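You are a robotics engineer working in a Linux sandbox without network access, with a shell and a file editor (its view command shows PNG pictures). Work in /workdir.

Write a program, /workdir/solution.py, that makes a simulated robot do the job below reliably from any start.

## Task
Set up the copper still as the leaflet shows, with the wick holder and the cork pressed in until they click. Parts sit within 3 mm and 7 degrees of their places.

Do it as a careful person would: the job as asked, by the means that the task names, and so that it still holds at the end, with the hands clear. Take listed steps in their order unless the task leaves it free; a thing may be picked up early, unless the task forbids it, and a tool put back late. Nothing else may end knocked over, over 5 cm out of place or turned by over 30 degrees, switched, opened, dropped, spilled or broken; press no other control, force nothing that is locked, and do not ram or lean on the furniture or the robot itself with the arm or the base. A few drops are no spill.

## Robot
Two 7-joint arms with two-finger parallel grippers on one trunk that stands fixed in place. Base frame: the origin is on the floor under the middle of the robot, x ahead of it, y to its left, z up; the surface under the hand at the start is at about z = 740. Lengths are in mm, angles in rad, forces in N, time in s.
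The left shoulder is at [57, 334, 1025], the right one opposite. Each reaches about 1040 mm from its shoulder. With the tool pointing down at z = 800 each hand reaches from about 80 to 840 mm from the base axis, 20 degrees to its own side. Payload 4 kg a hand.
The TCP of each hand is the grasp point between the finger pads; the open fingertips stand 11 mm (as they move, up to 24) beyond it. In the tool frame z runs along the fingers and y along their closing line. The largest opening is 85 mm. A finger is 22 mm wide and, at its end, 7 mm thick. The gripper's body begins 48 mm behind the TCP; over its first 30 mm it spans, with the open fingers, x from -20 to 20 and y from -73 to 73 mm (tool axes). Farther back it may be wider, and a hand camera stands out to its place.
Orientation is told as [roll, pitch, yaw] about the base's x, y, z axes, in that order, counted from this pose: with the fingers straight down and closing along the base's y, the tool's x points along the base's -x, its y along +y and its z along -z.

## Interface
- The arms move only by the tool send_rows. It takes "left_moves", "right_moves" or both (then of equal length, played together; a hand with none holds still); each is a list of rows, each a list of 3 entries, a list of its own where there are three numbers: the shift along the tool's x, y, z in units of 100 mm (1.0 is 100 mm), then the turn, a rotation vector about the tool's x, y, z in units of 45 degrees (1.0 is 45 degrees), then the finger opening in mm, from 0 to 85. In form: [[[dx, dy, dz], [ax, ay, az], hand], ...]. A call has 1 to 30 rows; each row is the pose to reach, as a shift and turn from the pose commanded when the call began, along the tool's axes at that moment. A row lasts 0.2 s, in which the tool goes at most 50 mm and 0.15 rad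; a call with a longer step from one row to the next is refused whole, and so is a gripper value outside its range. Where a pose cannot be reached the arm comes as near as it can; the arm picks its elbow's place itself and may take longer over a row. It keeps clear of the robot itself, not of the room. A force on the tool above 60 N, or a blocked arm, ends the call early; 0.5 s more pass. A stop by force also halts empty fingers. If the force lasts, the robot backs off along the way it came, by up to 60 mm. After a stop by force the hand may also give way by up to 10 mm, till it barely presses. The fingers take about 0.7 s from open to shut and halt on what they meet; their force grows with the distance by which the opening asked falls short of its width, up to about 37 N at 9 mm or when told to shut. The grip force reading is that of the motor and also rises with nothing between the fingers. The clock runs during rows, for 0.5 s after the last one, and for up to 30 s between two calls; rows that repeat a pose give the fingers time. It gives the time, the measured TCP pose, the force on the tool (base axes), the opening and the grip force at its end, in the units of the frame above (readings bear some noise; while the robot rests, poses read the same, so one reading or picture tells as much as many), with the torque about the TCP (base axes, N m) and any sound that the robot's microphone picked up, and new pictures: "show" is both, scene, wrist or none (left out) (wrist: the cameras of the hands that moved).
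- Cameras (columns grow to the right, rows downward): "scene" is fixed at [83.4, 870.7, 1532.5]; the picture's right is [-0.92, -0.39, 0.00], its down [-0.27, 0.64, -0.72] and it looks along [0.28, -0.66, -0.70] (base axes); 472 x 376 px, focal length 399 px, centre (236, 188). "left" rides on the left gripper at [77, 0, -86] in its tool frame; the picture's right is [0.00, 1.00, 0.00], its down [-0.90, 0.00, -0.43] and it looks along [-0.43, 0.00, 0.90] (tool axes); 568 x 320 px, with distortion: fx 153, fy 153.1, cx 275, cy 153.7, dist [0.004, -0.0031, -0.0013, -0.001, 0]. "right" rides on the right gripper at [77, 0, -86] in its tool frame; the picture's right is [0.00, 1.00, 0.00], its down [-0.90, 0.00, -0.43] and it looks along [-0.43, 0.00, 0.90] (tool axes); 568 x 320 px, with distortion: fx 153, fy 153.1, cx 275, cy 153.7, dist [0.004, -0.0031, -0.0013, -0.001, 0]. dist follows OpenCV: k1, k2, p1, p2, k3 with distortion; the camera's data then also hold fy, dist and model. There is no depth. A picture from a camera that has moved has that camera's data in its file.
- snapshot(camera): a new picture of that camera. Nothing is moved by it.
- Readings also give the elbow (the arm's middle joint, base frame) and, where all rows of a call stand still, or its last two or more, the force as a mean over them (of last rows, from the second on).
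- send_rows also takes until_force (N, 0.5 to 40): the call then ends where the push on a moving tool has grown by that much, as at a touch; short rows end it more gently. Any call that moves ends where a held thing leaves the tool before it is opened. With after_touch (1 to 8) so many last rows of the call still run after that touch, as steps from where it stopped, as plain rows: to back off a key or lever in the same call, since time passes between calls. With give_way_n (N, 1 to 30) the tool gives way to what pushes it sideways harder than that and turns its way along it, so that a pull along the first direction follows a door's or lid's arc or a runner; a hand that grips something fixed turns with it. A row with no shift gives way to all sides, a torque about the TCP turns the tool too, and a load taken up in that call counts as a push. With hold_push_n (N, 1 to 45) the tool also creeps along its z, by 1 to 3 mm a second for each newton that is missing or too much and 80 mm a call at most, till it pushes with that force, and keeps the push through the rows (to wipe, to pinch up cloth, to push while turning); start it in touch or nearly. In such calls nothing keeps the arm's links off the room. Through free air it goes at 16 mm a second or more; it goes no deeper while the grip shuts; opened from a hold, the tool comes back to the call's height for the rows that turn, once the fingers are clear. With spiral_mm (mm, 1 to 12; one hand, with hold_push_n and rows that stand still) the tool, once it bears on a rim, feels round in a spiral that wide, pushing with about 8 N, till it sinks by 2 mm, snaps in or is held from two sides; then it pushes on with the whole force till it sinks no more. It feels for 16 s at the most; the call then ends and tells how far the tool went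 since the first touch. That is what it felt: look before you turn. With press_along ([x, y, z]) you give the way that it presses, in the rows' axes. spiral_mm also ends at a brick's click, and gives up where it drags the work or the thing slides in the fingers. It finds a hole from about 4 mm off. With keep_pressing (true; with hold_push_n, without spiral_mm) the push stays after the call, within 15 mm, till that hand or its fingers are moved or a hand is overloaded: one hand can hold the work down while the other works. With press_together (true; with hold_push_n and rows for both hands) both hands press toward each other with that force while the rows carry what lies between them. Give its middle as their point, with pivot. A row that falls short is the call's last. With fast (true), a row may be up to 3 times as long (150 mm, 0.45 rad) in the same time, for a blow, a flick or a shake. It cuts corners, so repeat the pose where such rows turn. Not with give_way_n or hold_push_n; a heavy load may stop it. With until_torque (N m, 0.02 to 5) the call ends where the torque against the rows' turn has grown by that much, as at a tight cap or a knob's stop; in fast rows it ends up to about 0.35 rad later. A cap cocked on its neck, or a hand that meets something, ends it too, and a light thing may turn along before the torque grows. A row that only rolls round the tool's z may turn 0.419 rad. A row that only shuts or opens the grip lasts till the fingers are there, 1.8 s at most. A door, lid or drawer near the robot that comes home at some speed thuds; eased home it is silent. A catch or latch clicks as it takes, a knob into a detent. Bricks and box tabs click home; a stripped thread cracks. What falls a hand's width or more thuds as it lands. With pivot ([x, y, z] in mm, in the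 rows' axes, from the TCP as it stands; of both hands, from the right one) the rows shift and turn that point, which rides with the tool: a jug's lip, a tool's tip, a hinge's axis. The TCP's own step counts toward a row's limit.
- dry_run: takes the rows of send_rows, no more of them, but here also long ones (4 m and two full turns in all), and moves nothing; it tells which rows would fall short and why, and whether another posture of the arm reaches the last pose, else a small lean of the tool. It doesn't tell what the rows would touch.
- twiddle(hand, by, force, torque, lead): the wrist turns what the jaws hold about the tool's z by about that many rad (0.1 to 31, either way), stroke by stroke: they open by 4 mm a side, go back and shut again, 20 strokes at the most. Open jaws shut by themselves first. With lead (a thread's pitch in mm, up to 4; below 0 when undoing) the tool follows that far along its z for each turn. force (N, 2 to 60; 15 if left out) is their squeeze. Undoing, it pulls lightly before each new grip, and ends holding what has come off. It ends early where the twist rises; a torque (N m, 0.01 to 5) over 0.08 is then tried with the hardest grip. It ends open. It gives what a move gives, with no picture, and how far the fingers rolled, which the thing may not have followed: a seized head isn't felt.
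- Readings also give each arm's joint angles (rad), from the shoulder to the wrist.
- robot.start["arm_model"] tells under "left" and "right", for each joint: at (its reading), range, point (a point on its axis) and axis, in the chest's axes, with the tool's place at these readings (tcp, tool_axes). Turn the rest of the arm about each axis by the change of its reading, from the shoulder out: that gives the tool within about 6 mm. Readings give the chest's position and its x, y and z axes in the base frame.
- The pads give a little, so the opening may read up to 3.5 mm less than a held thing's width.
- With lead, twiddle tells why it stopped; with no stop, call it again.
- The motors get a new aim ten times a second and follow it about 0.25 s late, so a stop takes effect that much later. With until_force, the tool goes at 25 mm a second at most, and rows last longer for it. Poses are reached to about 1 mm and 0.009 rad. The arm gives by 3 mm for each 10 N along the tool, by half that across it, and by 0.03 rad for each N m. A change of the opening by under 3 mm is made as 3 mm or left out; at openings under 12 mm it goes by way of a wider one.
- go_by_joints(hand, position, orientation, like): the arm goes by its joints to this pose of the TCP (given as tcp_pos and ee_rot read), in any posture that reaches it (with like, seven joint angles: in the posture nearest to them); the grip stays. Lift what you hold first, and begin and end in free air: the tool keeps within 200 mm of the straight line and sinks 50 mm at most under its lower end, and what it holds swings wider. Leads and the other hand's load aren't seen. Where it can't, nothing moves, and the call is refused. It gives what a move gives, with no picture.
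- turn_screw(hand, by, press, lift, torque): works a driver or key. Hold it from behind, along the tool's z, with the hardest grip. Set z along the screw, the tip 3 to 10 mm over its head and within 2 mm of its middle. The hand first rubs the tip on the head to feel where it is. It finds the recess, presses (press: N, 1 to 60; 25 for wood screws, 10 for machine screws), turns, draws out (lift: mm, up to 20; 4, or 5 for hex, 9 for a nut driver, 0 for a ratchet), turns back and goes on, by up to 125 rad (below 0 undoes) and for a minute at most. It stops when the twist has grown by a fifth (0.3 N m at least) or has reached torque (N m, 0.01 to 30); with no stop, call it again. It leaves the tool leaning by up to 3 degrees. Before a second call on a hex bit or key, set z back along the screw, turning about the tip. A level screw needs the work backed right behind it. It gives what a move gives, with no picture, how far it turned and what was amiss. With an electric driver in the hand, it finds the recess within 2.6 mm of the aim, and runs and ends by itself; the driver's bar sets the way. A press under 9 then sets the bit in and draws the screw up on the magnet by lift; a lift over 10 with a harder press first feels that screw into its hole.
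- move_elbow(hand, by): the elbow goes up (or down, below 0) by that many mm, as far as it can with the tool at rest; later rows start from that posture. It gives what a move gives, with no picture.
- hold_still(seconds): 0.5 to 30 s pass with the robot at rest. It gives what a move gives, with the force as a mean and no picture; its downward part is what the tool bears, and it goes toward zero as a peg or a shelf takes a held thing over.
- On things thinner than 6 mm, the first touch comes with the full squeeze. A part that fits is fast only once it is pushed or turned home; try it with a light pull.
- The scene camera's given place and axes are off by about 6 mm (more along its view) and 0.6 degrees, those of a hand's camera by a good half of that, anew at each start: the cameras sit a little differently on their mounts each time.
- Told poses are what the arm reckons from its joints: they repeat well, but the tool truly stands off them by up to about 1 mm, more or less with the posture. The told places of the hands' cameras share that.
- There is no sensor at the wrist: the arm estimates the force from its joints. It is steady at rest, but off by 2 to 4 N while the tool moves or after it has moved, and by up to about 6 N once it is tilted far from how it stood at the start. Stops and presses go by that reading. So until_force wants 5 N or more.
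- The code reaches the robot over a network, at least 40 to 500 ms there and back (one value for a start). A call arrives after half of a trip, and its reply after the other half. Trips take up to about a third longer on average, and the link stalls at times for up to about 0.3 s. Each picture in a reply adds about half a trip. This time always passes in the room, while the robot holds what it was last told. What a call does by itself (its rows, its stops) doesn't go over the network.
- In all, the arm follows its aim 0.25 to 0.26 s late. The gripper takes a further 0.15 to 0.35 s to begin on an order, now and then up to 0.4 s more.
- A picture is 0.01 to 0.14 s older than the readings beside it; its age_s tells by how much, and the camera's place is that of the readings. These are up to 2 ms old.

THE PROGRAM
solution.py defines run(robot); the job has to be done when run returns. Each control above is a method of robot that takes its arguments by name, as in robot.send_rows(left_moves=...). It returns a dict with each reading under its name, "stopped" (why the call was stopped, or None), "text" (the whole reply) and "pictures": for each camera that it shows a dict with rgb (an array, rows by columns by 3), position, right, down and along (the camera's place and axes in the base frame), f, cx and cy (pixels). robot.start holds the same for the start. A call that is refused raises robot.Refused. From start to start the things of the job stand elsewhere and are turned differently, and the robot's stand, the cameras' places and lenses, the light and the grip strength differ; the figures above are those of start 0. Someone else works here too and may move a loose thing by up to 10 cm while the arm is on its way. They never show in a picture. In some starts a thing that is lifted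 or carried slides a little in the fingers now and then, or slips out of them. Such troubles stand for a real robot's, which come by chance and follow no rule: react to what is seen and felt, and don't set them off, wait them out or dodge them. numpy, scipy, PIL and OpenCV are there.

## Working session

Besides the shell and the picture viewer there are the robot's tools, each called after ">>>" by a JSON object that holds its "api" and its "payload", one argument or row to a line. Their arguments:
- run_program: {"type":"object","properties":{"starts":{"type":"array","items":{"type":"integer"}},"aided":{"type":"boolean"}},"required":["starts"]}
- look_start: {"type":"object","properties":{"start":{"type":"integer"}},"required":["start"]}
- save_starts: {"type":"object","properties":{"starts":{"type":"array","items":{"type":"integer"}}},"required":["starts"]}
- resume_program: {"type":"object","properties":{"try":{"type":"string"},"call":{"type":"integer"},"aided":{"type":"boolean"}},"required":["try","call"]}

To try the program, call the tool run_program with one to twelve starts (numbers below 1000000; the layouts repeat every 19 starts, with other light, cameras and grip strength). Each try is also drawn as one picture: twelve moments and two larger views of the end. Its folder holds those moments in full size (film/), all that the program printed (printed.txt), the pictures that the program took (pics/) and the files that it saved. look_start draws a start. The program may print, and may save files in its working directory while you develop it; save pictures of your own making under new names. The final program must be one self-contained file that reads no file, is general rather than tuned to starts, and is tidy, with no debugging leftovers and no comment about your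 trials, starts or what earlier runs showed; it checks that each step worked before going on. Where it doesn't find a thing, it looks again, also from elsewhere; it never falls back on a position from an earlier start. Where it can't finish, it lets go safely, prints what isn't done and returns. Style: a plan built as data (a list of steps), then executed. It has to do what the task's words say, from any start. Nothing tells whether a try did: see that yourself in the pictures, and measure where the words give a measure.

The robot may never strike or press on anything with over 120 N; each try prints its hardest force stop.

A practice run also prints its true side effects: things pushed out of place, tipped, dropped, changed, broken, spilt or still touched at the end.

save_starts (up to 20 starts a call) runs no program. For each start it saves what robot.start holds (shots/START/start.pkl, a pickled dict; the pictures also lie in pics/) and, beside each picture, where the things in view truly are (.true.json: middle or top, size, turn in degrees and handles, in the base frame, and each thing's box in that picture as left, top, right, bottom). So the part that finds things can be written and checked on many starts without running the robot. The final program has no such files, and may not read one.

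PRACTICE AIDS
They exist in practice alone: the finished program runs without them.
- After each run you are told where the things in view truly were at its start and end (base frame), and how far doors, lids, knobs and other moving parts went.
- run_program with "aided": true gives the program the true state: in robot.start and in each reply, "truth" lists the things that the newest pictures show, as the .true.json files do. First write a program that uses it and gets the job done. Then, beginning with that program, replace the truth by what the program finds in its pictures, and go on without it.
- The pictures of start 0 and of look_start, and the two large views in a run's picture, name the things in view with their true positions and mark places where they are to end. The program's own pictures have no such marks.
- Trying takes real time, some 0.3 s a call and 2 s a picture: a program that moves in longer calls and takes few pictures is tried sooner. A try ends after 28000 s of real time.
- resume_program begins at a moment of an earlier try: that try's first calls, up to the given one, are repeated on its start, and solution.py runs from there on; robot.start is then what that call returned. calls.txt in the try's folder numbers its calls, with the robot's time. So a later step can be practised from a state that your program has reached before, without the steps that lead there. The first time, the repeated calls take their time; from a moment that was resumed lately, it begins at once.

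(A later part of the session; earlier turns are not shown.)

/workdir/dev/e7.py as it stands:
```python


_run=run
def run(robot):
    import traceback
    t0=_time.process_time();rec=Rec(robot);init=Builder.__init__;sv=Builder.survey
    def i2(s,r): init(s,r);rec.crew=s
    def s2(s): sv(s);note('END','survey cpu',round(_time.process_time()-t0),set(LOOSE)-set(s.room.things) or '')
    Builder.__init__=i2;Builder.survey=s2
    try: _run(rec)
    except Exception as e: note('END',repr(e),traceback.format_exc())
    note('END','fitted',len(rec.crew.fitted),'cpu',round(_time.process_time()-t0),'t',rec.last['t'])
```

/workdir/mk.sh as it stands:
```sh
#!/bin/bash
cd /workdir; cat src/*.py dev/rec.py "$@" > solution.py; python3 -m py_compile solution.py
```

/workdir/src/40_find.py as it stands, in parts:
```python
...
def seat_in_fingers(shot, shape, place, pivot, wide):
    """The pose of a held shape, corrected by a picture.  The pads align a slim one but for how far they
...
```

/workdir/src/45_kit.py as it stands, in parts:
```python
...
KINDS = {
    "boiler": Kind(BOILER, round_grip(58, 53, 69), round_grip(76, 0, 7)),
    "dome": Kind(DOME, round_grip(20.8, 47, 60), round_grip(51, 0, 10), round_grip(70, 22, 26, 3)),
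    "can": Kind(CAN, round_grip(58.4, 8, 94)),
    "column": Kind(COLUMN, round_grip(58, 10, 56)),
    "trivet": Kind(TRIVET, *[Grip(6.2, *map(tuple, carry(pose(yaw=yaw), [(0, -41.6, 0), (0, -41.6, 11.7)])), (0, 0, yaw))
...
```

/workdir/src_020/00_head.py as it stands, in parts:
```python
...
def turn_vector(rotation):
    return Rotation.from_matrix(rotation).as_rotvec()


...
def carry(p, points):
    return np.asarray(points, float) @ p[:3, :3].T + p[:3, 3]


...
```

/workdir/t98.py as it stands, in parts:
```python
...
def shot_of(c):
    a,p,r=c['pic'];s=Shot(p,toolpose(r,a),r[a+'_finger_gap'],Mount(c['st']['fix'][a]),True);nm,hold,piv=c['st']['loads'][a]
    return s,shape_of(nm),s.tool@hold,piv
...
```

```bash
cd /workdir && export OMP_NUM_THREADS=1 OPENBLAS_NUM_THREADS=1; cat > t103.py <<'E'
from t98 import *
for c in C:
    if c['run'] in ('108','398','310','383') and c['step'] in('trivet','tripod','pipe','boiler'):
        s,sh,P,piv=shot_of(c);F=seat_in_fingers(s,sh,P,piv,KINDS[c['step']].wide)
        print(c['run'],c['step'],((carry(F,piv)-carry(P,piv))@s.tool[:3,:3]).round(1),np.degrees(turn_vector(F[:3,:3]@P[:3,:3].T)@s.tool[:3,:3]).round(1))
E
python3 t103.py; (python3 t24.py 9 | grep -v LEEWAY) & (python3 t24.py 13 | grep -v LEEWAY); wait; ./mk.sh dev/e7.py
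```

```text
108 trivet [0.4 0.1 0.4] [-0.6  0.   3.5]
310 trivet [ 0.7  1.8 -0. ] [0.  0.1 1.4]
310 tripod [0.4 1.1 0.5] [ 0.1 -5.7  1.7]
310 boiler [-0.   0.8  0. ] [0. 0. 0.]
383 trivet [-2.7 -0.1  0.6] [-0.9  0.1  3.9]
383 tripod [0.6 0.  0. ] [-0.1 -0.2  0. ]
383 boiler [ 0.  -0.8 -0. ] [0. 0. 0.]
383 pipe [-0.  -0.7 -0. ] [0. 0. 0.]
398 trivet [0.4 0.1 0.2] [ 0.4 -0.2 -2.8]
398 tripod [ 0.5  1.  -0.5] [-0.  -0.4 -0.1]
398 boiler [ 0.  1. -0.] [0. 0. 0.]
398 pipe [-0. -0.  0.] [0. 0. 0.]
   coil [4.0 18/72 w18]
9 479 calls 746 sim s 44 cpu elbow 2
   coil [3.0 33/57 w18]
13 543 calls 937 sim s 59 cpu elbow 8
```

```bash
cd /workdir && cp -r src src_021
```

```text
(no output)
```

>>> {"api": "run_program", "payload": {
  "starts": [389,390,391,392,393,394,395,396,397,403]
}}

```text
start 389: the program ran to its end; ended at 2535 s after 1011 calls; force stops 0; side effects: none; picture: runs/021_start389/film.png
truly, at the start (base frame, mm): still board middle [580.0, 16.0, 756.0], turned -86.0 degrees; spirit lamp middle [331.0, 101.0, 753.0], turned -126.0 degrees; iron leg middle [399.0, 161.0, 786.0], turned -90.0 degrees; iron leg middle [399.0, 114.0, 786.0], turned -90.0 degrees; iron leg middle [399.0, 67.0, 786.0], turned -90.0 degrees; trivet ring middle [683.0, 452.0, 746.0], turned -57.0 degrees; copper boiler middle [618.0, 254.0, 774.0], turned 96.0 degrees; sieve plate middle [333.0, 179.0, 748.0], turned -17.0 degrees; copper column middle [368.0, 373.0, 768.0], turned 84.0 degrees; lavender basket middle [535.0, 425.0, 763.0], turned -168.0 degrees; onion dome middle [394.0, 278.0, 770.0], turned -2.0 degrees; blue flask middle [502.0, -329.0, 765.0], turned -112.0 degrees; small funnel middle [322.0, -5.0, 756.0], turned 47.0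 degrees; cooler tripod middle [352.0, -309.0, 786.0], turned 25.0 degrees; cooler can middle [365.0, -494.0, 787.0], turned -92.0 degrees; cooling coil middle [484.0, -217.0, 761.0], turned 75.0 degrees
truly, at the end (base frame, mm): still board middle [579.0, 21.0, 756.0], turned -86.0 degrees; spirit lamp middle [574.0, 82.0, 771.0], turned -145.0 degrees; iron leg middle [627.0, 86.0, 792.0], turned 8.0 degrees; trivet ring middle [583.0, 84.0, 818.0], turned -86.0 degrees; copper boiler middle [574.0, 84.0, 850.0], turned 73.0 degrees; sieve plate middle [574.0, 84.0, 885.0], turned -8.0 degrees; copper column middle [368.0, 373.0, 768.0], turned 84.0 degrees; lavender basket middle [535.0, 425.0, 763.0], turned -168.0 degrees; onion dome middle [467.0, 232.0, 770.0], turned -2.0 degrees; blue flask middle [584.0, -50.0, 783.0], turned -110.0 degrees; small funnel middle [585.0, -50.0, 812.0], turned 27.0 degrees; cooler tripod middle [580.0, -45.0, 804.0], turned 34.0 degrees; cooler can middle [584.0, -50.0, 889.0], turned 160.0 degrees; cooling coil middle [484.0, -217.0, 761.0], turned 75.0 degrees; cooler lid middle [628.0, -490.0, 750.0], turned 13.0 degrees; swan neck pipe middle [635.0, -237.0, 790.0], turned -97.0 degrees
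77 END survey cpu 32 
222 TROUBLE the dome got out of place
230 seek dome 0.67 [468.0 233.0 770.0] 0.0
416 TROUBLE the sieve slipped out of the fingers
429 seek sieve 0.41 [588.4  71.3 879.5] 0.0
442 TROUBLE there is no way to take the sieve
457 TROUBLE the fingers met something on their way to the sieve
465 seek sieve 0.37 [581.3  77.0 879.5] 0.0
487 TROUBLE the sieve has been moved
498 seek sieve 0.25 [ 643.6 -140.1  765.3] 90.0
552 seek sieve 0.28 [ 309.0 -487.8  765.3] 90.0
561 seek sieve 0.26 [ 309.6 -526.5  765.3] 90.0
614 seek sieve 0.23 [ 303.9 -506.4  765.3] 90.0
623 seek sieve 0.23 [ 304.4 -535.6  765.3] 90.0
630 TROUBLE not found sieve
675 seek sieve 0.36 [585.5  77.5 879.5] 0.0
695 TROUBLE the sieve lies otherwise than it seemed
705 TROUBLE the sieve lies otherwise than it seemed
724 TROUBLE the fingers did not get the sieve
735 seek sieve 0.41 [573.5  81.4 879.5] 0.0
782 seek sieve 0.45 [576.1  76.7 879.5] 0.0
792 seek sieve 0.31 [ 305.8 -522.9  765.3] 90.0
802 seek sieve 0.29 [ 304.0 -345.5  765.3] 90.0
857 seek sieve 0.42 [576.2  79.8 879.5] 0.0
868 TROUBLE not found sieve
911 seek sieve 0.48 [573.4  76.8 879.5] 0.0
920 seek sieve 0.22 [ 310.5 -505.6  765.3] 90.0
976 seek sieve 0.48 [573.3  77.1 879.5] 0.0
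986 seek sieve 0.32 [ 310.6 -521.8  765.3] 90.0
997 seek sieve 0.3 [ 310.7 -485.3  765.3] 90.0
1008 TROUBLE not found sieve
Given up, as the sieve is not to be found. Not fitted: sieve, coil, column, lid, basket, dome, pipe, cork, thermometer
1011 END fitted 11 cpu 484 t 2535.0

start 390: the program ran to its end; ended at 1612 s after 715 calls; force stops 0; side effects: none; picture: runs/021_start390/film.png
truly, at the start (base frame, mm): still board middle [650.0, -80.0, 756.0], turned -90.0 degrees; spirit lamp middle [492.0, 143.0, 753.0], turned -107.0 degrees; iron leg middle [499.0, 61.0, 786.0], turned -90.0 degrees; iron leg middle [499.0, 14.0, 786.0], turned -90.0 degrees; iron leg middle [500.0, -33.0, 786.0], turned -90.0 degrees; trivet ring middle [672.0, 241.0, 746.0], turned -168.0 degrees; copper boiler middle [833.0, 234.0, 774.0], turned -143.0 degrees; sieve plate middle [601.0, 128.0, 748.0], turned -108.0 degrees; copper column middle [489.0, 410.0, 768.0], turned 9.0 degrees; lavender basket middle [540.0, 270.0, 763.0], turned 91.0 degrees; onion dome middle [446.0, 271.0, 770.0], turned -101.0 degrees; blue flask middle [547.0, -308.0, 765.0], turned 5.0 degrees; small funnel middle [456.0, 53.0, 756.0], turned 72.0 degrees; cooler tripod middle [437.0, -381.0, 786.0], turned 149.0 degrees; cooler can middle [647.0, -359.0, 787.0], turned -94.0 degrees; cooling coil middle [624.0, -569.0, 761.0], turned -15.0 degrees
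truly, at the end (base frame, mm): still board middle [650.0, -80.0, 756.0], turned -90.0 degrees; spirit lamp middle [650.0, -18.0, 771.0], turned -115.0 degrees; iron leg middle [701.0, -18.0, 792.0], turned -30.0 degrees; iron leg middle [623.0, 27.0, 792.0], turned -110.0 degrees; iron leg middle [623.0, -63.0, 792.0], turned -90.0 degrees; trivet ring middle [658.0, -18.0, 818.0], turned -90.0 degrees; copper boiler middle [649.0, -18.0, 850.0], turned -163.0 degrees; sieve plate middle [648.0, -19.0, 879.0], turned -68.0 degrees; copper column middle [649.0, -17.0, 903.0], turned -121.0 degrees; lavender basket middle [650.0, -18.0, 916.0], turned 71.0 degrees; onion dome middle [649.0, -18.0, 951.0], turned -130.0 degrees; blue flask middle [649.0, -152.0, 783.0], turned 25.0 degrees; small funnel middle [650.0, -153.0, 812.0], turned 92.0 degrees; cooler tripod middle [645.0, -158.0, 804.0], turned 150.0 degrees; cooler can middle [648.0, -151.0, 889.0], turned -74.0 degrees; cooling coil middle [648.0, -151.0, 895.0], turned 17.0 degrees
76 END survey cpu 33 
88 TROUBLE the lamp has been moved
100 seek lamp 0.69 [550.0 191.6 753.5] 0.0
174 slip 0.13 [ 8.0  0.0 -0.0] 0.0
515 slip 0.1 [ 5.0  0.0 -0.0] 0.0
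The still is set up.
715 END fitted 20 cpu 166 t 1612.1

start 391: the program ran to its end; ended at 1532 s after 765 calls; force stops 0; side effects: none; picture: runs/021_start391/film.png
truly, at the start (base frame, mm): still board middle [529.0, 113.0, 756.0], turned -4.0 degrees; spirit lamp middle [329.0, 407.0, 753.0], turned 104.0 degrees; iron leg middle [345.0, 265.0, 786.0], turned -88.0 degrees; iron leg middle [347.0, 218.0, 786.0], turned -88.0 degrees; iron leg middle [349.0, 171.0, 786.0], turned -88.0 degrees; trivet ring middle [625.0, 538.0, 746.0], turned 13.0 degrees; copper boiler middle [656.0, 356.0, 774.0], turned -11.0 degrees; sieve plate middle [545.0, 388.0, 748.0], turned -99.0 degrees; copper column middle [461.0, 268.0, 768.0], turned -68.0 degrees; lavender basket middle [321.0, 498.0, 763.0], turned -159.0 degrees; onion dome middle [439.0, 575.0, 770.0], turned -12.0 degrees; blue flask middle [467.0, -32.0, 765.0], turned 87.0 degrees; small funnel middle [276.0, -126.0, 756.0], turned 122.0 degrees; cooler tripod middle [423.0, -237.0, 786.0], turned -141.0 degrees; cooler can middle [423.0, -118.0, 787.0], turned 59.0 degrees; cooling coil middle [683.0, -249.0, 761.0], turned 163.0 degrees
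truly, at the end (base frame, mm): still board middle [529.0, 113.0, 756.0], turned -4.0 degrees; trivet ring middle [467.0, 125.0, 818.0], turned -4.0 degrees; copper boiler middle [467.0, 118.0, 850.0], turned -42.0 degrees; copper column middle [467.0, 118.0, 903.0], turned -84.0 degrees; onion dome middle [467.0, 117.0, 951.0], turned -80.0 degrees; blue flask middle [601.0, 108.0, 783.0], turned 129.0 degrees; cooler tripod middle [607.0, 105.0, 804.0], turned -124.0 degrees; cooler can middle [601.0, 109.0, 889.0], turned 89.0 degrees; cooling coil middle [601.0, 110.0, 895.0], turned -165.0 degrees; cooler lid middle [601.0, 109.0, 939.0], turned -147.0 degrees; swan neck pipe middle [533.0, 114.0, 978.0], turned -4.0 degrees; thermometer middle [467.0, 118.0, 1014.0], turned -113.0 degrees; bored cork middle [467.0, 118.0, 1009.0], turned -135.0 degrees
77 END survey cpu 31 
484 TROUBLE the column slipped out of the fingers
494 seek column 0.61 [464.4 266.4 768.0] 0.0
583 TROUBLE the dome slipped out of the fingers
593 seek dome 0.7 [449.1 358.0 770.0] 0.0
The still is set up.
765 END fitted 20 cpu 166 t 1531.9

start 392: the program ran to its end; ended at 1301 s after 685 calls; force stops 0; side effects: none; picture: runs/021_start392/film.png
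truly, at the start (base frame, mm): still board middle [520.0, 24.0, 756.0], turned -81.0 degrees; spirit lamp middle [616.0, 216.0, 753.0], turned 135.0 degrees; iron leg middle [394.0, 129.0, 786.0], turned -91.0 degrees; iron leg middle [393.0, 82.0, 786.0], turned -91.0 degrees; iron leg middle [392.0, 35.0, 786.0], turned -91.0 degrees; trivet ring middle [608.0, 498.0, 746.0], turned 51.0 degrees; copper boiler middle [569.0, 332.0, 774.0], turned 177.0 degrees; sieve plate middle [362.0, 380.0, 748.0], turned 92.0 degrees; copper column middle [462.0, 386.0, 768.0], turned -158.0 degrees; lavender basket middle [397.0, 507.0, 763.0], turned -129.0 degrees; onion dome middle [427.0, 259.0, 770.0], turned 144.0 degrees; blue flask middle [413.0, -510.0, 765.0], turned -58.0 degrees; small funnel middle [328.0, -187.0, 756.0], turned -25.0 degrees; cooler tripod middle [463.0, -241.0, 786.0], turned -68.0 degrees; cooler can middle [507.0, -451.0, 787.0], turned -8.0 degrees; cooling coil middle [499.0, -313.0, 761.0], turned -172.0 degrees
truly, at the end (base frame, mm): still board middle [520.0, 24.0, 756.0], turned -81.0 degrees; spirit lamp middle [510.0, 86.0, 771.0], turned 114.0 degrees; iron leg middle [562.0, 94.0, 792.0], turned -101.0 degrees; iron leg middle [478.0, 126.0, 792.0], turned -91.0 degrees; iron leg middle [491.0, 37.0, 792.0], turned -101.0 degrees; trivet ring middle [505.0, 93.0, 818.0], turned 39.0 degrees; copper boiler middle [510.0, 87.0, 850.0], turned 137.0 degrees; copper column middle [510.0, 87.0, 903.0], turned -159.0 degrees; onion dome middle [510.0, 87.0, 951.0], turned 125.0 degrees; blue flask middle [531.0, -46.0, 783.0], turned -128.0 degrees; cooler tripod middle [538.0, -45.0, 804.0], turned -81.0 degrees; cooler can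 middle [531.0, -46.0, 889.0], turned 42.0 degrees; cooling coil middle [531.0, -47.0, 895.0], turned 121.0 degrees; cooler lid middle [531.0, -46.0, 939.0], turned 137.0 degrees; swan neck pipe middle [520.0, 21.0, 978.0], turned -81.0 degrees; thermometer middle [511.0, 87.0, 1014.0], turned -179.0 degrees
82 END survey cpu 32 
347 TROUBLE the boiler got out of place
355 seek boiler 0.68 [554.6 407.4 774.5] 0.0
The still is set up.
685 END fitted 20 cpu 147 t 1300.7

start 393: the program ran to its end; ended at 1569 s after 701 calls; force stops 0; side effects: none; picture: runs/021_start393/film.png
truly, at the start (base frame, mm): still board middle [658.0, 105.0, 756.0], turned -100.0 degrees; spirit lamp middle [524.0, 459.0, 753.0], turned -9.0 degrees; iron leg middle [489.0, 278.0, 786.0], turned -93.0 degrees; iron leg middle [487.0, 231.0, 786.0], turned -93.0 degrees; iron leg middle [485.0, 184.0, 786.0], turned -93.0 degrees; trivet ring middle [788.0, 513.0, 746.0], turned 104.0 degrees; copper boiler middle [734.0, 336.0, 774.0], turned -115.0 degrees; sieve plate middle [507.0, 375.0, 748.0], turned 156.0 degrees; copper column middle [641.0, 460.0, 768.0], turned 62.0 degrees; lavender basket middle [518.0, 536.0, 763.0], turned -112.0 degrees; onion dome middle [613.0, 342.0, 770.0], turned -81.0 degrees; blue flask middle [523.0, -333.0, 765.0], turned 81.0 degrees; small funnel middle [645.0, -297.0, 756.0], turned 1.0 degrees; cooler tripod middle [512.0, -204.0, 786.0], turned 152.0 degrees; cooler can middle [603.0, -383.0, 787.0], turned -27.0 degrees; cooling coil middle [704.0, -139.0, 761.0], turned -31.0 degrees
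truly, at the end (base frame, mm): still board middle [658.0, 105.0, 756.0], turned -100.0 degrees; spirit lamp middle [669.0, 166.0, 771.0], turned -49.0 degrees; iron leg middle [650.0, 215.0, 792.0], turned -43.0 degrees; iron leg middle [635.0, 126.0, 792.0], turned -93.0 degrees; trivet ring middle [663.0, 160.0, 818.0], turned 141.0 degrees; copper boiler middle [668.0, 167.0, 850.0], turned -135.0 degrees; copper column middle [668.0, 168.0, 903.0], turned 42.0 degrees; onion dome middle [668.0, 168.0, 951.0], turned -100.0 degrees; blue flask middle [646.0, 34.0, 783.0], turned -139.0 degrees; cooler tripod middle [642.0, 29.0, 804.0], turned 141.0 degrees; cooler can middle [646.0, 35.0, 889.0], turned 103.0 degrees; cooler lid middle [646.0, 35.0, 939.0], turned -50.0 degrees; swan neck pipe middle [657.0, 102.0, 978.0], turned -100.0 degrees; thermometer middle [668.0, 167.0, 1014.0], turned -84.0 degrees
80 END survey cpu 37 
472 slip 0.43 [26.2 -0.0  3.1] -14.0
472 TROUBLE the coil has swung in the fingers
472 TROUBLE put back 
The still is set up.
701 END fitted 20 cpu 163 t 1569.0

start 394: the program ran to its end; ended at 1170 s after 575 calls; force stops 0; side effects: none; picture: runs/021_start394/film.png
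truly, at the start (base frame, mm): still board middle [589.0, -30.0, 756.0], turned 93.0 degrees; spirit lamp middle [355.0, 173.0, 753.0], turned -121.0 degrees; iron leg middle [346.0, 64.0, 786.0], turned -98.0 degrees; iron leg middle [340.0, 17.0, 786.0], turned -98.0 degrees; iron leg middle [334.0, -30.0, 786.0], turned -98.0 degrees; trivet ring middle [613.0, 396.0, 746.0], turned -47.0 degrees; copper boiler middle [568.0, 224.0, 774.0], turned -18.0 degrees; sieve plate middle [339.0, 322.0, 748.0], turned -69.0 degrees; copper column middle [442.0, 218.0, 768.0], turned 14.0 degrees; lavender basket middle [482.0, 494.0, 763.0], turned 105.0 degrees; onion dome middle [443.0, 63.0, 770.0], turned -28.0 degrees; blue flask middle [487.0, -479.0, 765.0], turned 156.0 degrees; small funnel middle [367.0, -372.0, 756.0], turned -176.0 degrees; cooler tripod middle [444.0, -225.0, 786.0], turned -141.0 degrees; cooler can middle [672.0, -337.0, 787.0], turned -157.0 degrees; cooling coil middle [376.0, -505.0, 761.0], turned 98.0 degrees
truly, at the end (base frame, mm): still board middle [589.0, -31.0, 756.0], turned 94.0 degrees; iron leg middle [541.0, -95.0, 792.0], turned -118.0 degrees; trivet ring middle [596.0, -85.0, 818.0], turned -26.0 degrees; copper boiler middle [592.0, -91.0, 850.0], turned -56.0 degrees; sieve plate middle [339.0, 322.0, 748.0], turned -69.0 degrees; copper column middle [442.0, 218.0, 768.0], turned 14.0 degrees; lavender basket middle [482.0, 494.0, 763.0], turned 105.0 degrees; onion dome middle [443.0, 63.0, 770.0], turned -28.0 degrees; blue flask middle [584.0, 41.0, 783.0], turned -142.0 degrees; small funnel middle [583.0, 41.0, 812.0], turned -112.0 degrees; cooler tripod middle [588.0, 35.0, 804.0], turned -147.0 degrees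; cooler can middle [691.0, -198.0, 769.0], turned -169.0 degrees; cooler lid middle [444.0, -383.0, 750.0], turned 31.0 degrees; swan neck pipe middle [565.0, -349.0, 790.0], turned -82.0 degrees; thermometer middle [404.0, -124.0, 756.0], turned 81.0 degrees; bored cork middle [498.0, -309.0, 750.0], turned -43.0 degrees
76 END survey cpu 31 
338 slip 0.3 [ 0.0  0.0 -7.0] 0.0
364 TROUBLE the can slipped out of the fingers
374 seek can 0.42 [375.2   7.6 795.3] 90.0
427 seek can 0.22 [ 672.7 -175.3  787.0] 0.0
480 TROUBLE not found can
571 TROUBLE not found can
Given up, as the can is not to be found. Not fitted: can, sieve, coil, column, lid, basket, dome, pipe, cork, thermometer
575 END fitted 10 cpu 129 t 1170.2

start 395: the program ran to its end; ended at 1335 s after 708 calls; force stops 0; side effects: none; picture: runs/021_start395/film.png
truly, at the start (base frame, mm): still board middle [596.0, -42.0, 756.0], turned -84.0 degrees; spirit lamp middle [375.0, 139.0, 753.0], turned -167.0 degrees; iron leg middle [441.0, 173.0, 786.0], turned -90.0 degrees; iron leg middle [441.0, 126.0, 786.0], turned -90.0 degrees; iron leg middle [441.0, 79.0, 786.0], turned -90.0 degrees; trivet ring middle [700.0, 361.0, 746.0], turned -90.0 degrees; copper boiler middle [602.0, 201.0, 774.0], turned 104.0 degrees; sieve plate middle [440.0, 453.0, 748.0], turned -111.0 degrees; copper column middle [551.0, 328.0, 768.0], turned -20.0 degrees; lavender basket middle [445.0, 274.0, 763.0], turned 43.0 degrees; onion dome middle [742.0, -49.0, 770.0], turned 18.0 degrees; blue flask middle [755.0, -202.0, 765.0], turned 61.0 degrees; small funnel middle [377.0, 49.0, 756.0], turned -60.0 degrees; cooler tripod middle [577.0, -248.0, 786.0], turned 150.0 degrees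; cooler can middle [447.0, -221.0, 787.0], turned 75.0 degrees; cooling coil middle [762.0, -563.0, 760.0], turned 127.0 degrees
truly, at the end (base frame, mm): still board middle [596.0, -42.0, 756.0], turned -84.0 degrees; spirit lamp middle [590.0, 20.0, 771.0], turned -177.0 degrees; iron leg middle [641.0, 25.0, 792.0], turned -110.0 degrees; iron leg middle [559.0, 62.0, 792.0], turned -100.0 degrees; iron leg middle [568.0, -28.0, 792.0], turned -110.0 degrees; trivet ring middle [598.0, 20.0, 818.0], turned -84.0 degrees; copper boiler middle [590.0, 20.0, 850.0], turned 84.0 degrees; copper column middle [590.0, 20.0, 903.0], turned -49.0 degrees; onion dome middle [590.0, 20.0, 951.0], turned 28.0 degrees; blue flask middle [603.0, -114.0, 783.0], turned 101.0 degrees; small funnel middle [602.0, -113.0, 812.0], turned -90.0 degrees; cooler tripod middle [600.0, -120.0, 804.0], turned 156.0 degrees; cooler can middle [603.0, -113.0, 889.0], turned 75.0 degrees; cooler lid middle [604.0, -113.0, 939.0], turned -53.0 degrees; swan neck pipe middle [597.0, -45.0, 978.0], turned -84.0 degrees; thermometer middle [590.0, 21.0, 1014.0], turned 43.0 degrees
83 END survey cpu 36 
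The still is set up.
708 END fitted 20 cpu 166 t 1335.1

start 396: the program ran to its end; ended at 1279 s after 692 calls; force stops 0; side effects: none; picture: runs/021_start396/film.png
truly, at the start (base frame, mm): still board middle [580.0, 88.0, 756.0], turned -92.0 degrees; spirit lamp middle [641.0, 312.0, 753.0], turned -20.0 degrees; iron leg middle [447.0, 160.0, 786.0], turned -87.0 degrees; iron leg middle [449.0, 113.0, 786.0], turned -87.0 degrees; iron leg middle [452.0, 66.0, 786.0], turned -87.0 degrees; trivet ring middle [757.0, 527.0, 746.0], turned -115.0 degrees; copper boiler middle [769.0, 292.0, 774.0], turned -97.0 degrees; sieve plate middle [524.0, 456.0, 748.0], turned -84.0 degrees; copper column middle [609.0, 424.0, 768.0], turned 37.0 degrees; lavender basket middle [761.0, 404.0, 763.0], turned -30.0 degrees; onion dome middle [431.0, 379.0, 770.0], turned 131.0 degrees; blue flask middle [596.0, -279.0, 765.0], turned 97.0 degrees; small funnel middle [389.0, -216.0, 756.0], turned 142.0 degrees; cooler tripod middle [558.0, -165.0, 786.0], turned -173.0 degrees; cooler can middle [658.0, -412.0, 787.0], turned 142.0 degrees; cooling coil middle [741.0, -267.0, 761.0], turned -178.0 degrees
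truly, at the end (base frame, mm): still board middle [580.0, 88.0, 756.0], turned -92.0 degrees; spirit lamp middle [582.0, 149.0, 771.0], turned -40.0 degrees; iron leg middle [558.0, 196.0, 792.0], turned -65.0 degrees; iron leg middle [555.0, 106.0, 792.0], turned -97.0 degrees; trivet ring middle [591.0, 149.0, 818.0], turned -92.0 degrees; copper boiler middle [583.0, 150.0, 850.0], turned -121.0 degrees; copper column middle [583.0, 150.0, 903.0], turned 7.0 degrees; onion dome middle [583.0, 150.0, 951.0], turned 102.0 degrees; blue flask middle [578.0, 16.0, 783.0], turned 117.0 degrees; small funnel middle [578.0, 16.0, 812.0], turned 172.0 degrees; cooler tripod middle [573.0, 10.0, 804.0], turned 148.0 degrees; cooler can middle [577.0, 16.0, 889.0], turned 6.0 degrees; cooler lid middle [577.0, 16.0, 939.0], turned 77.0 degrees; swan neck pipe middle [580.0, 84.0, 978.0], turned -93.0 degrees; thermometer middle [584.0, 150.0, 1014.0], turned -125.0 degrees; bored cork middle [583.0, 150.0, 1009.0], turned 10.0 degrees
77 END survey cpu 35 
343 slip 0.11 [ 0.0  0.0 -8.0] 0.0
368 TROUBLE the can slipped out of the fingers
369 TROUBLE the right arm was stopped: stopped in row 1 (right hand): the held thing left the tool; the commanded pose is now the measured one
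379 seek can 0.58 [ 654.8 -433.9  787.0] 0.0
The still is set up.
692 END fitted 20 cpu 167 t 1278.6

start 397: the program ran to its end; ended at 1329 s after 729 calls; force stops 0; side effects: none; picture: runs/021_start397/film.png
truly, at the start (base frame, mm): still board middle [528.0, -35.0, 756.0], turned -91.0 degrees; spirit lamp middle [281.0, -113.0, 753.0], turned -161.0 degrees; iron leg middle [349.0, 111.0, 786.0], turned -90.0 degrees; iron leg middle [349.0, 64.0, 786.0], turned -90.0 degrees; iron leg middle [349.0, 17.0, 786.0], turned -90.0 degrees; trivet ring middle [655.0, 359.0, 746.0], turned 126.0 degrees; copper boiler middle [636.0, 197.0, 774.0], turned 60.0 degrees; sieve plate middle [488.0, 446.0, 748.0], turned -180.0 degrees; copper column middle [374.0, 420.0, 768.0], turned 177.0 degrees; lavender basket middle [320.0, 276.0, 763.0], turned 20.0 degrees; onion dome middle [445.0, 306.0, 770.0], turned -146.0 degrees; blue flask middle [296.0, -271.0, 765.0], turned -93.0 degrees; small funnel middle [636.0, -132.0, 756.0], turned 96.0 degrees; cooler tripod middle [468.0, -277.0, 786.0], turned 30.0 degrees; cooler can middle [328.0, -430.0, 787.0], turned -172.0 degrees; cooling coil middle [639.0, -279.0, 761.0], turned -10.0 degrees
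truly, at the end (base frame, mm): still board middle [528.0, -35.0, 756.0], turned -91.0 degrees; trivet ring middle [524.0, 20.0, 818.0], turned 149.0 degrees; copper boiler middle [527.0, 28.0, 850.0], turned 40.0 degrees; copper column middle [527.0, 28.0, 903.0], turned -173.0 degrees; onion dome middle [527.0, 27.0, 951.0], turned -176.0 degrees; cooler tripod middle [523.0, -101.0, 804.0], turned 30.0 degrees; cooler can middle [526.0, -107.0, 889.0], turned -82.0 degrees; cooling coil middle [526.0, -107.0, 895.0], turned 84.0 degrees; cooler lid middle [526.0, -107.0, 939.0], turned 81.0 degrees; swan neck pipe middle [527.0, -39.0, 978.0], turned -91.0 degrees; thermometer middle [528.0, 27.0, 1014.0], turned 58.0 degrees; bored cork middle [528.0, 27.0, 1009.0], turned -47.0 degrees
78 END survey cpu 35 
87 TROUBLE the lamp has been moved
99 seek lamp 0.67 [293.6 -84.8 753.5] 0.0
451 TROUBLE the fingers met something on their way to the coil
460 seek coil 0.48 [ 647.4 -282.3  760.5] 90.0
The still is set up.
729 END fitted 20 cpu 194 t 1328.5

start 403: the program ran to its end; ended at 49 s after 18 calls; force stops 0; side effects: none; picture: runs/021_start403/film.png
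truly, at the start (base frame, mm): still board middle [530.0, 55.0, 756.0], turned -175.0 degrees; spirit lamp middle [386.0, 428.0, 753.0], turned 116.0 degrees; iron leg middle [355.0, 223.0, 786.0], turned -90.0 degrees; iron leg middle [355.0, 176.0, 786.0], turned -90.0 degrees; iron leg middle [356.0, 129.0, 786.0], turned -90.0 degrees; trivet ring middle [646.0, 512.0, 746.0], turned -45.0 degrees; copper boiler middle [625.0, 296.0, 774.0], turned -107.0 degrees; sieve plate middle [441.0, 350.0, 748.0], turned -173.0 degrees; copper column middle [451.0, 535.0, 768.0], turned -31.0 degrees; lavender basket middle [261.0, 413.0, 763.0], turned 139.0 degrees; onion dome middle [449.0, 257.0, 770.0], turned -89.0 degrees; blue flask middle [737.0, -193.0, 765.0], turned 130.0 degrees; small funnel middle [298.0, -257.0, 756.0], turned 98.0 degrees; cooler tripod middle [372.0, -411.0, 786.0], turned 54.0 degrees; cooler can middle [477.0, -326.0, 787.0], turned -92.0 degrees; cooling coil middle [525.0, -118.0, 761.0], turned 12.0 degrees
truly, at the end (base frame, mm): still board middle [530.0, 55.0, 756.0], turned -175.0 degrees; spirit lamp middle [386.0, 428.0, 753.0], turned 116.0 degrees; iron leg middle [355.0, 223.0, 786.0], turned -90.0 degrees; iron leg middle [355.0, 176.0, 786.0], turned -90.0 degrees; iron leg middle [356.0, 129.0, 786.0], turned -90.0 degrees; trivet ring middle [646.0, 512.0, 746.0], turned -45.0 degrees; copper boiler middle [625.0, 296.0, 774.0], turned -107.0 degrees; sieve plate middle [441.0, 350.0, 748.0], turned -173.0 degrees; copper column middle [451.0, 535.0, 768.0], turned -31.0 degrees; lavender basket middle [261.0, 413.0, 763.0], turned 139.0 degrees; onion dome middle [449.0, 257.0, 770.0], turned -89.0 degrees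; blue flask middle [737.0, -193.0, 765.0], turned 130.0 degrees; small funnel middle [298.0, -257.0, 756.0], turned 98.0 degrees; cooler tripod middle [372.0, -411.0, 786.0], turned 54.0 degrees; cooler can middle [477.0, -326.0, 787.0], turned -92.0 degrees; cooling coil middle [525.0, -118.0, 761.0], turned 12.0 degrees
Given up, as the right camera can't get a view. Not fitted: lamp, flask, wick holder, funnel, first leg, second leg, third leg, trivet, tripod, boiler, can, sieve, coil, column, lid, basket, dome, pipe, cork, thermometer
18 END fitted 0 cpu 1 t 48.8
```

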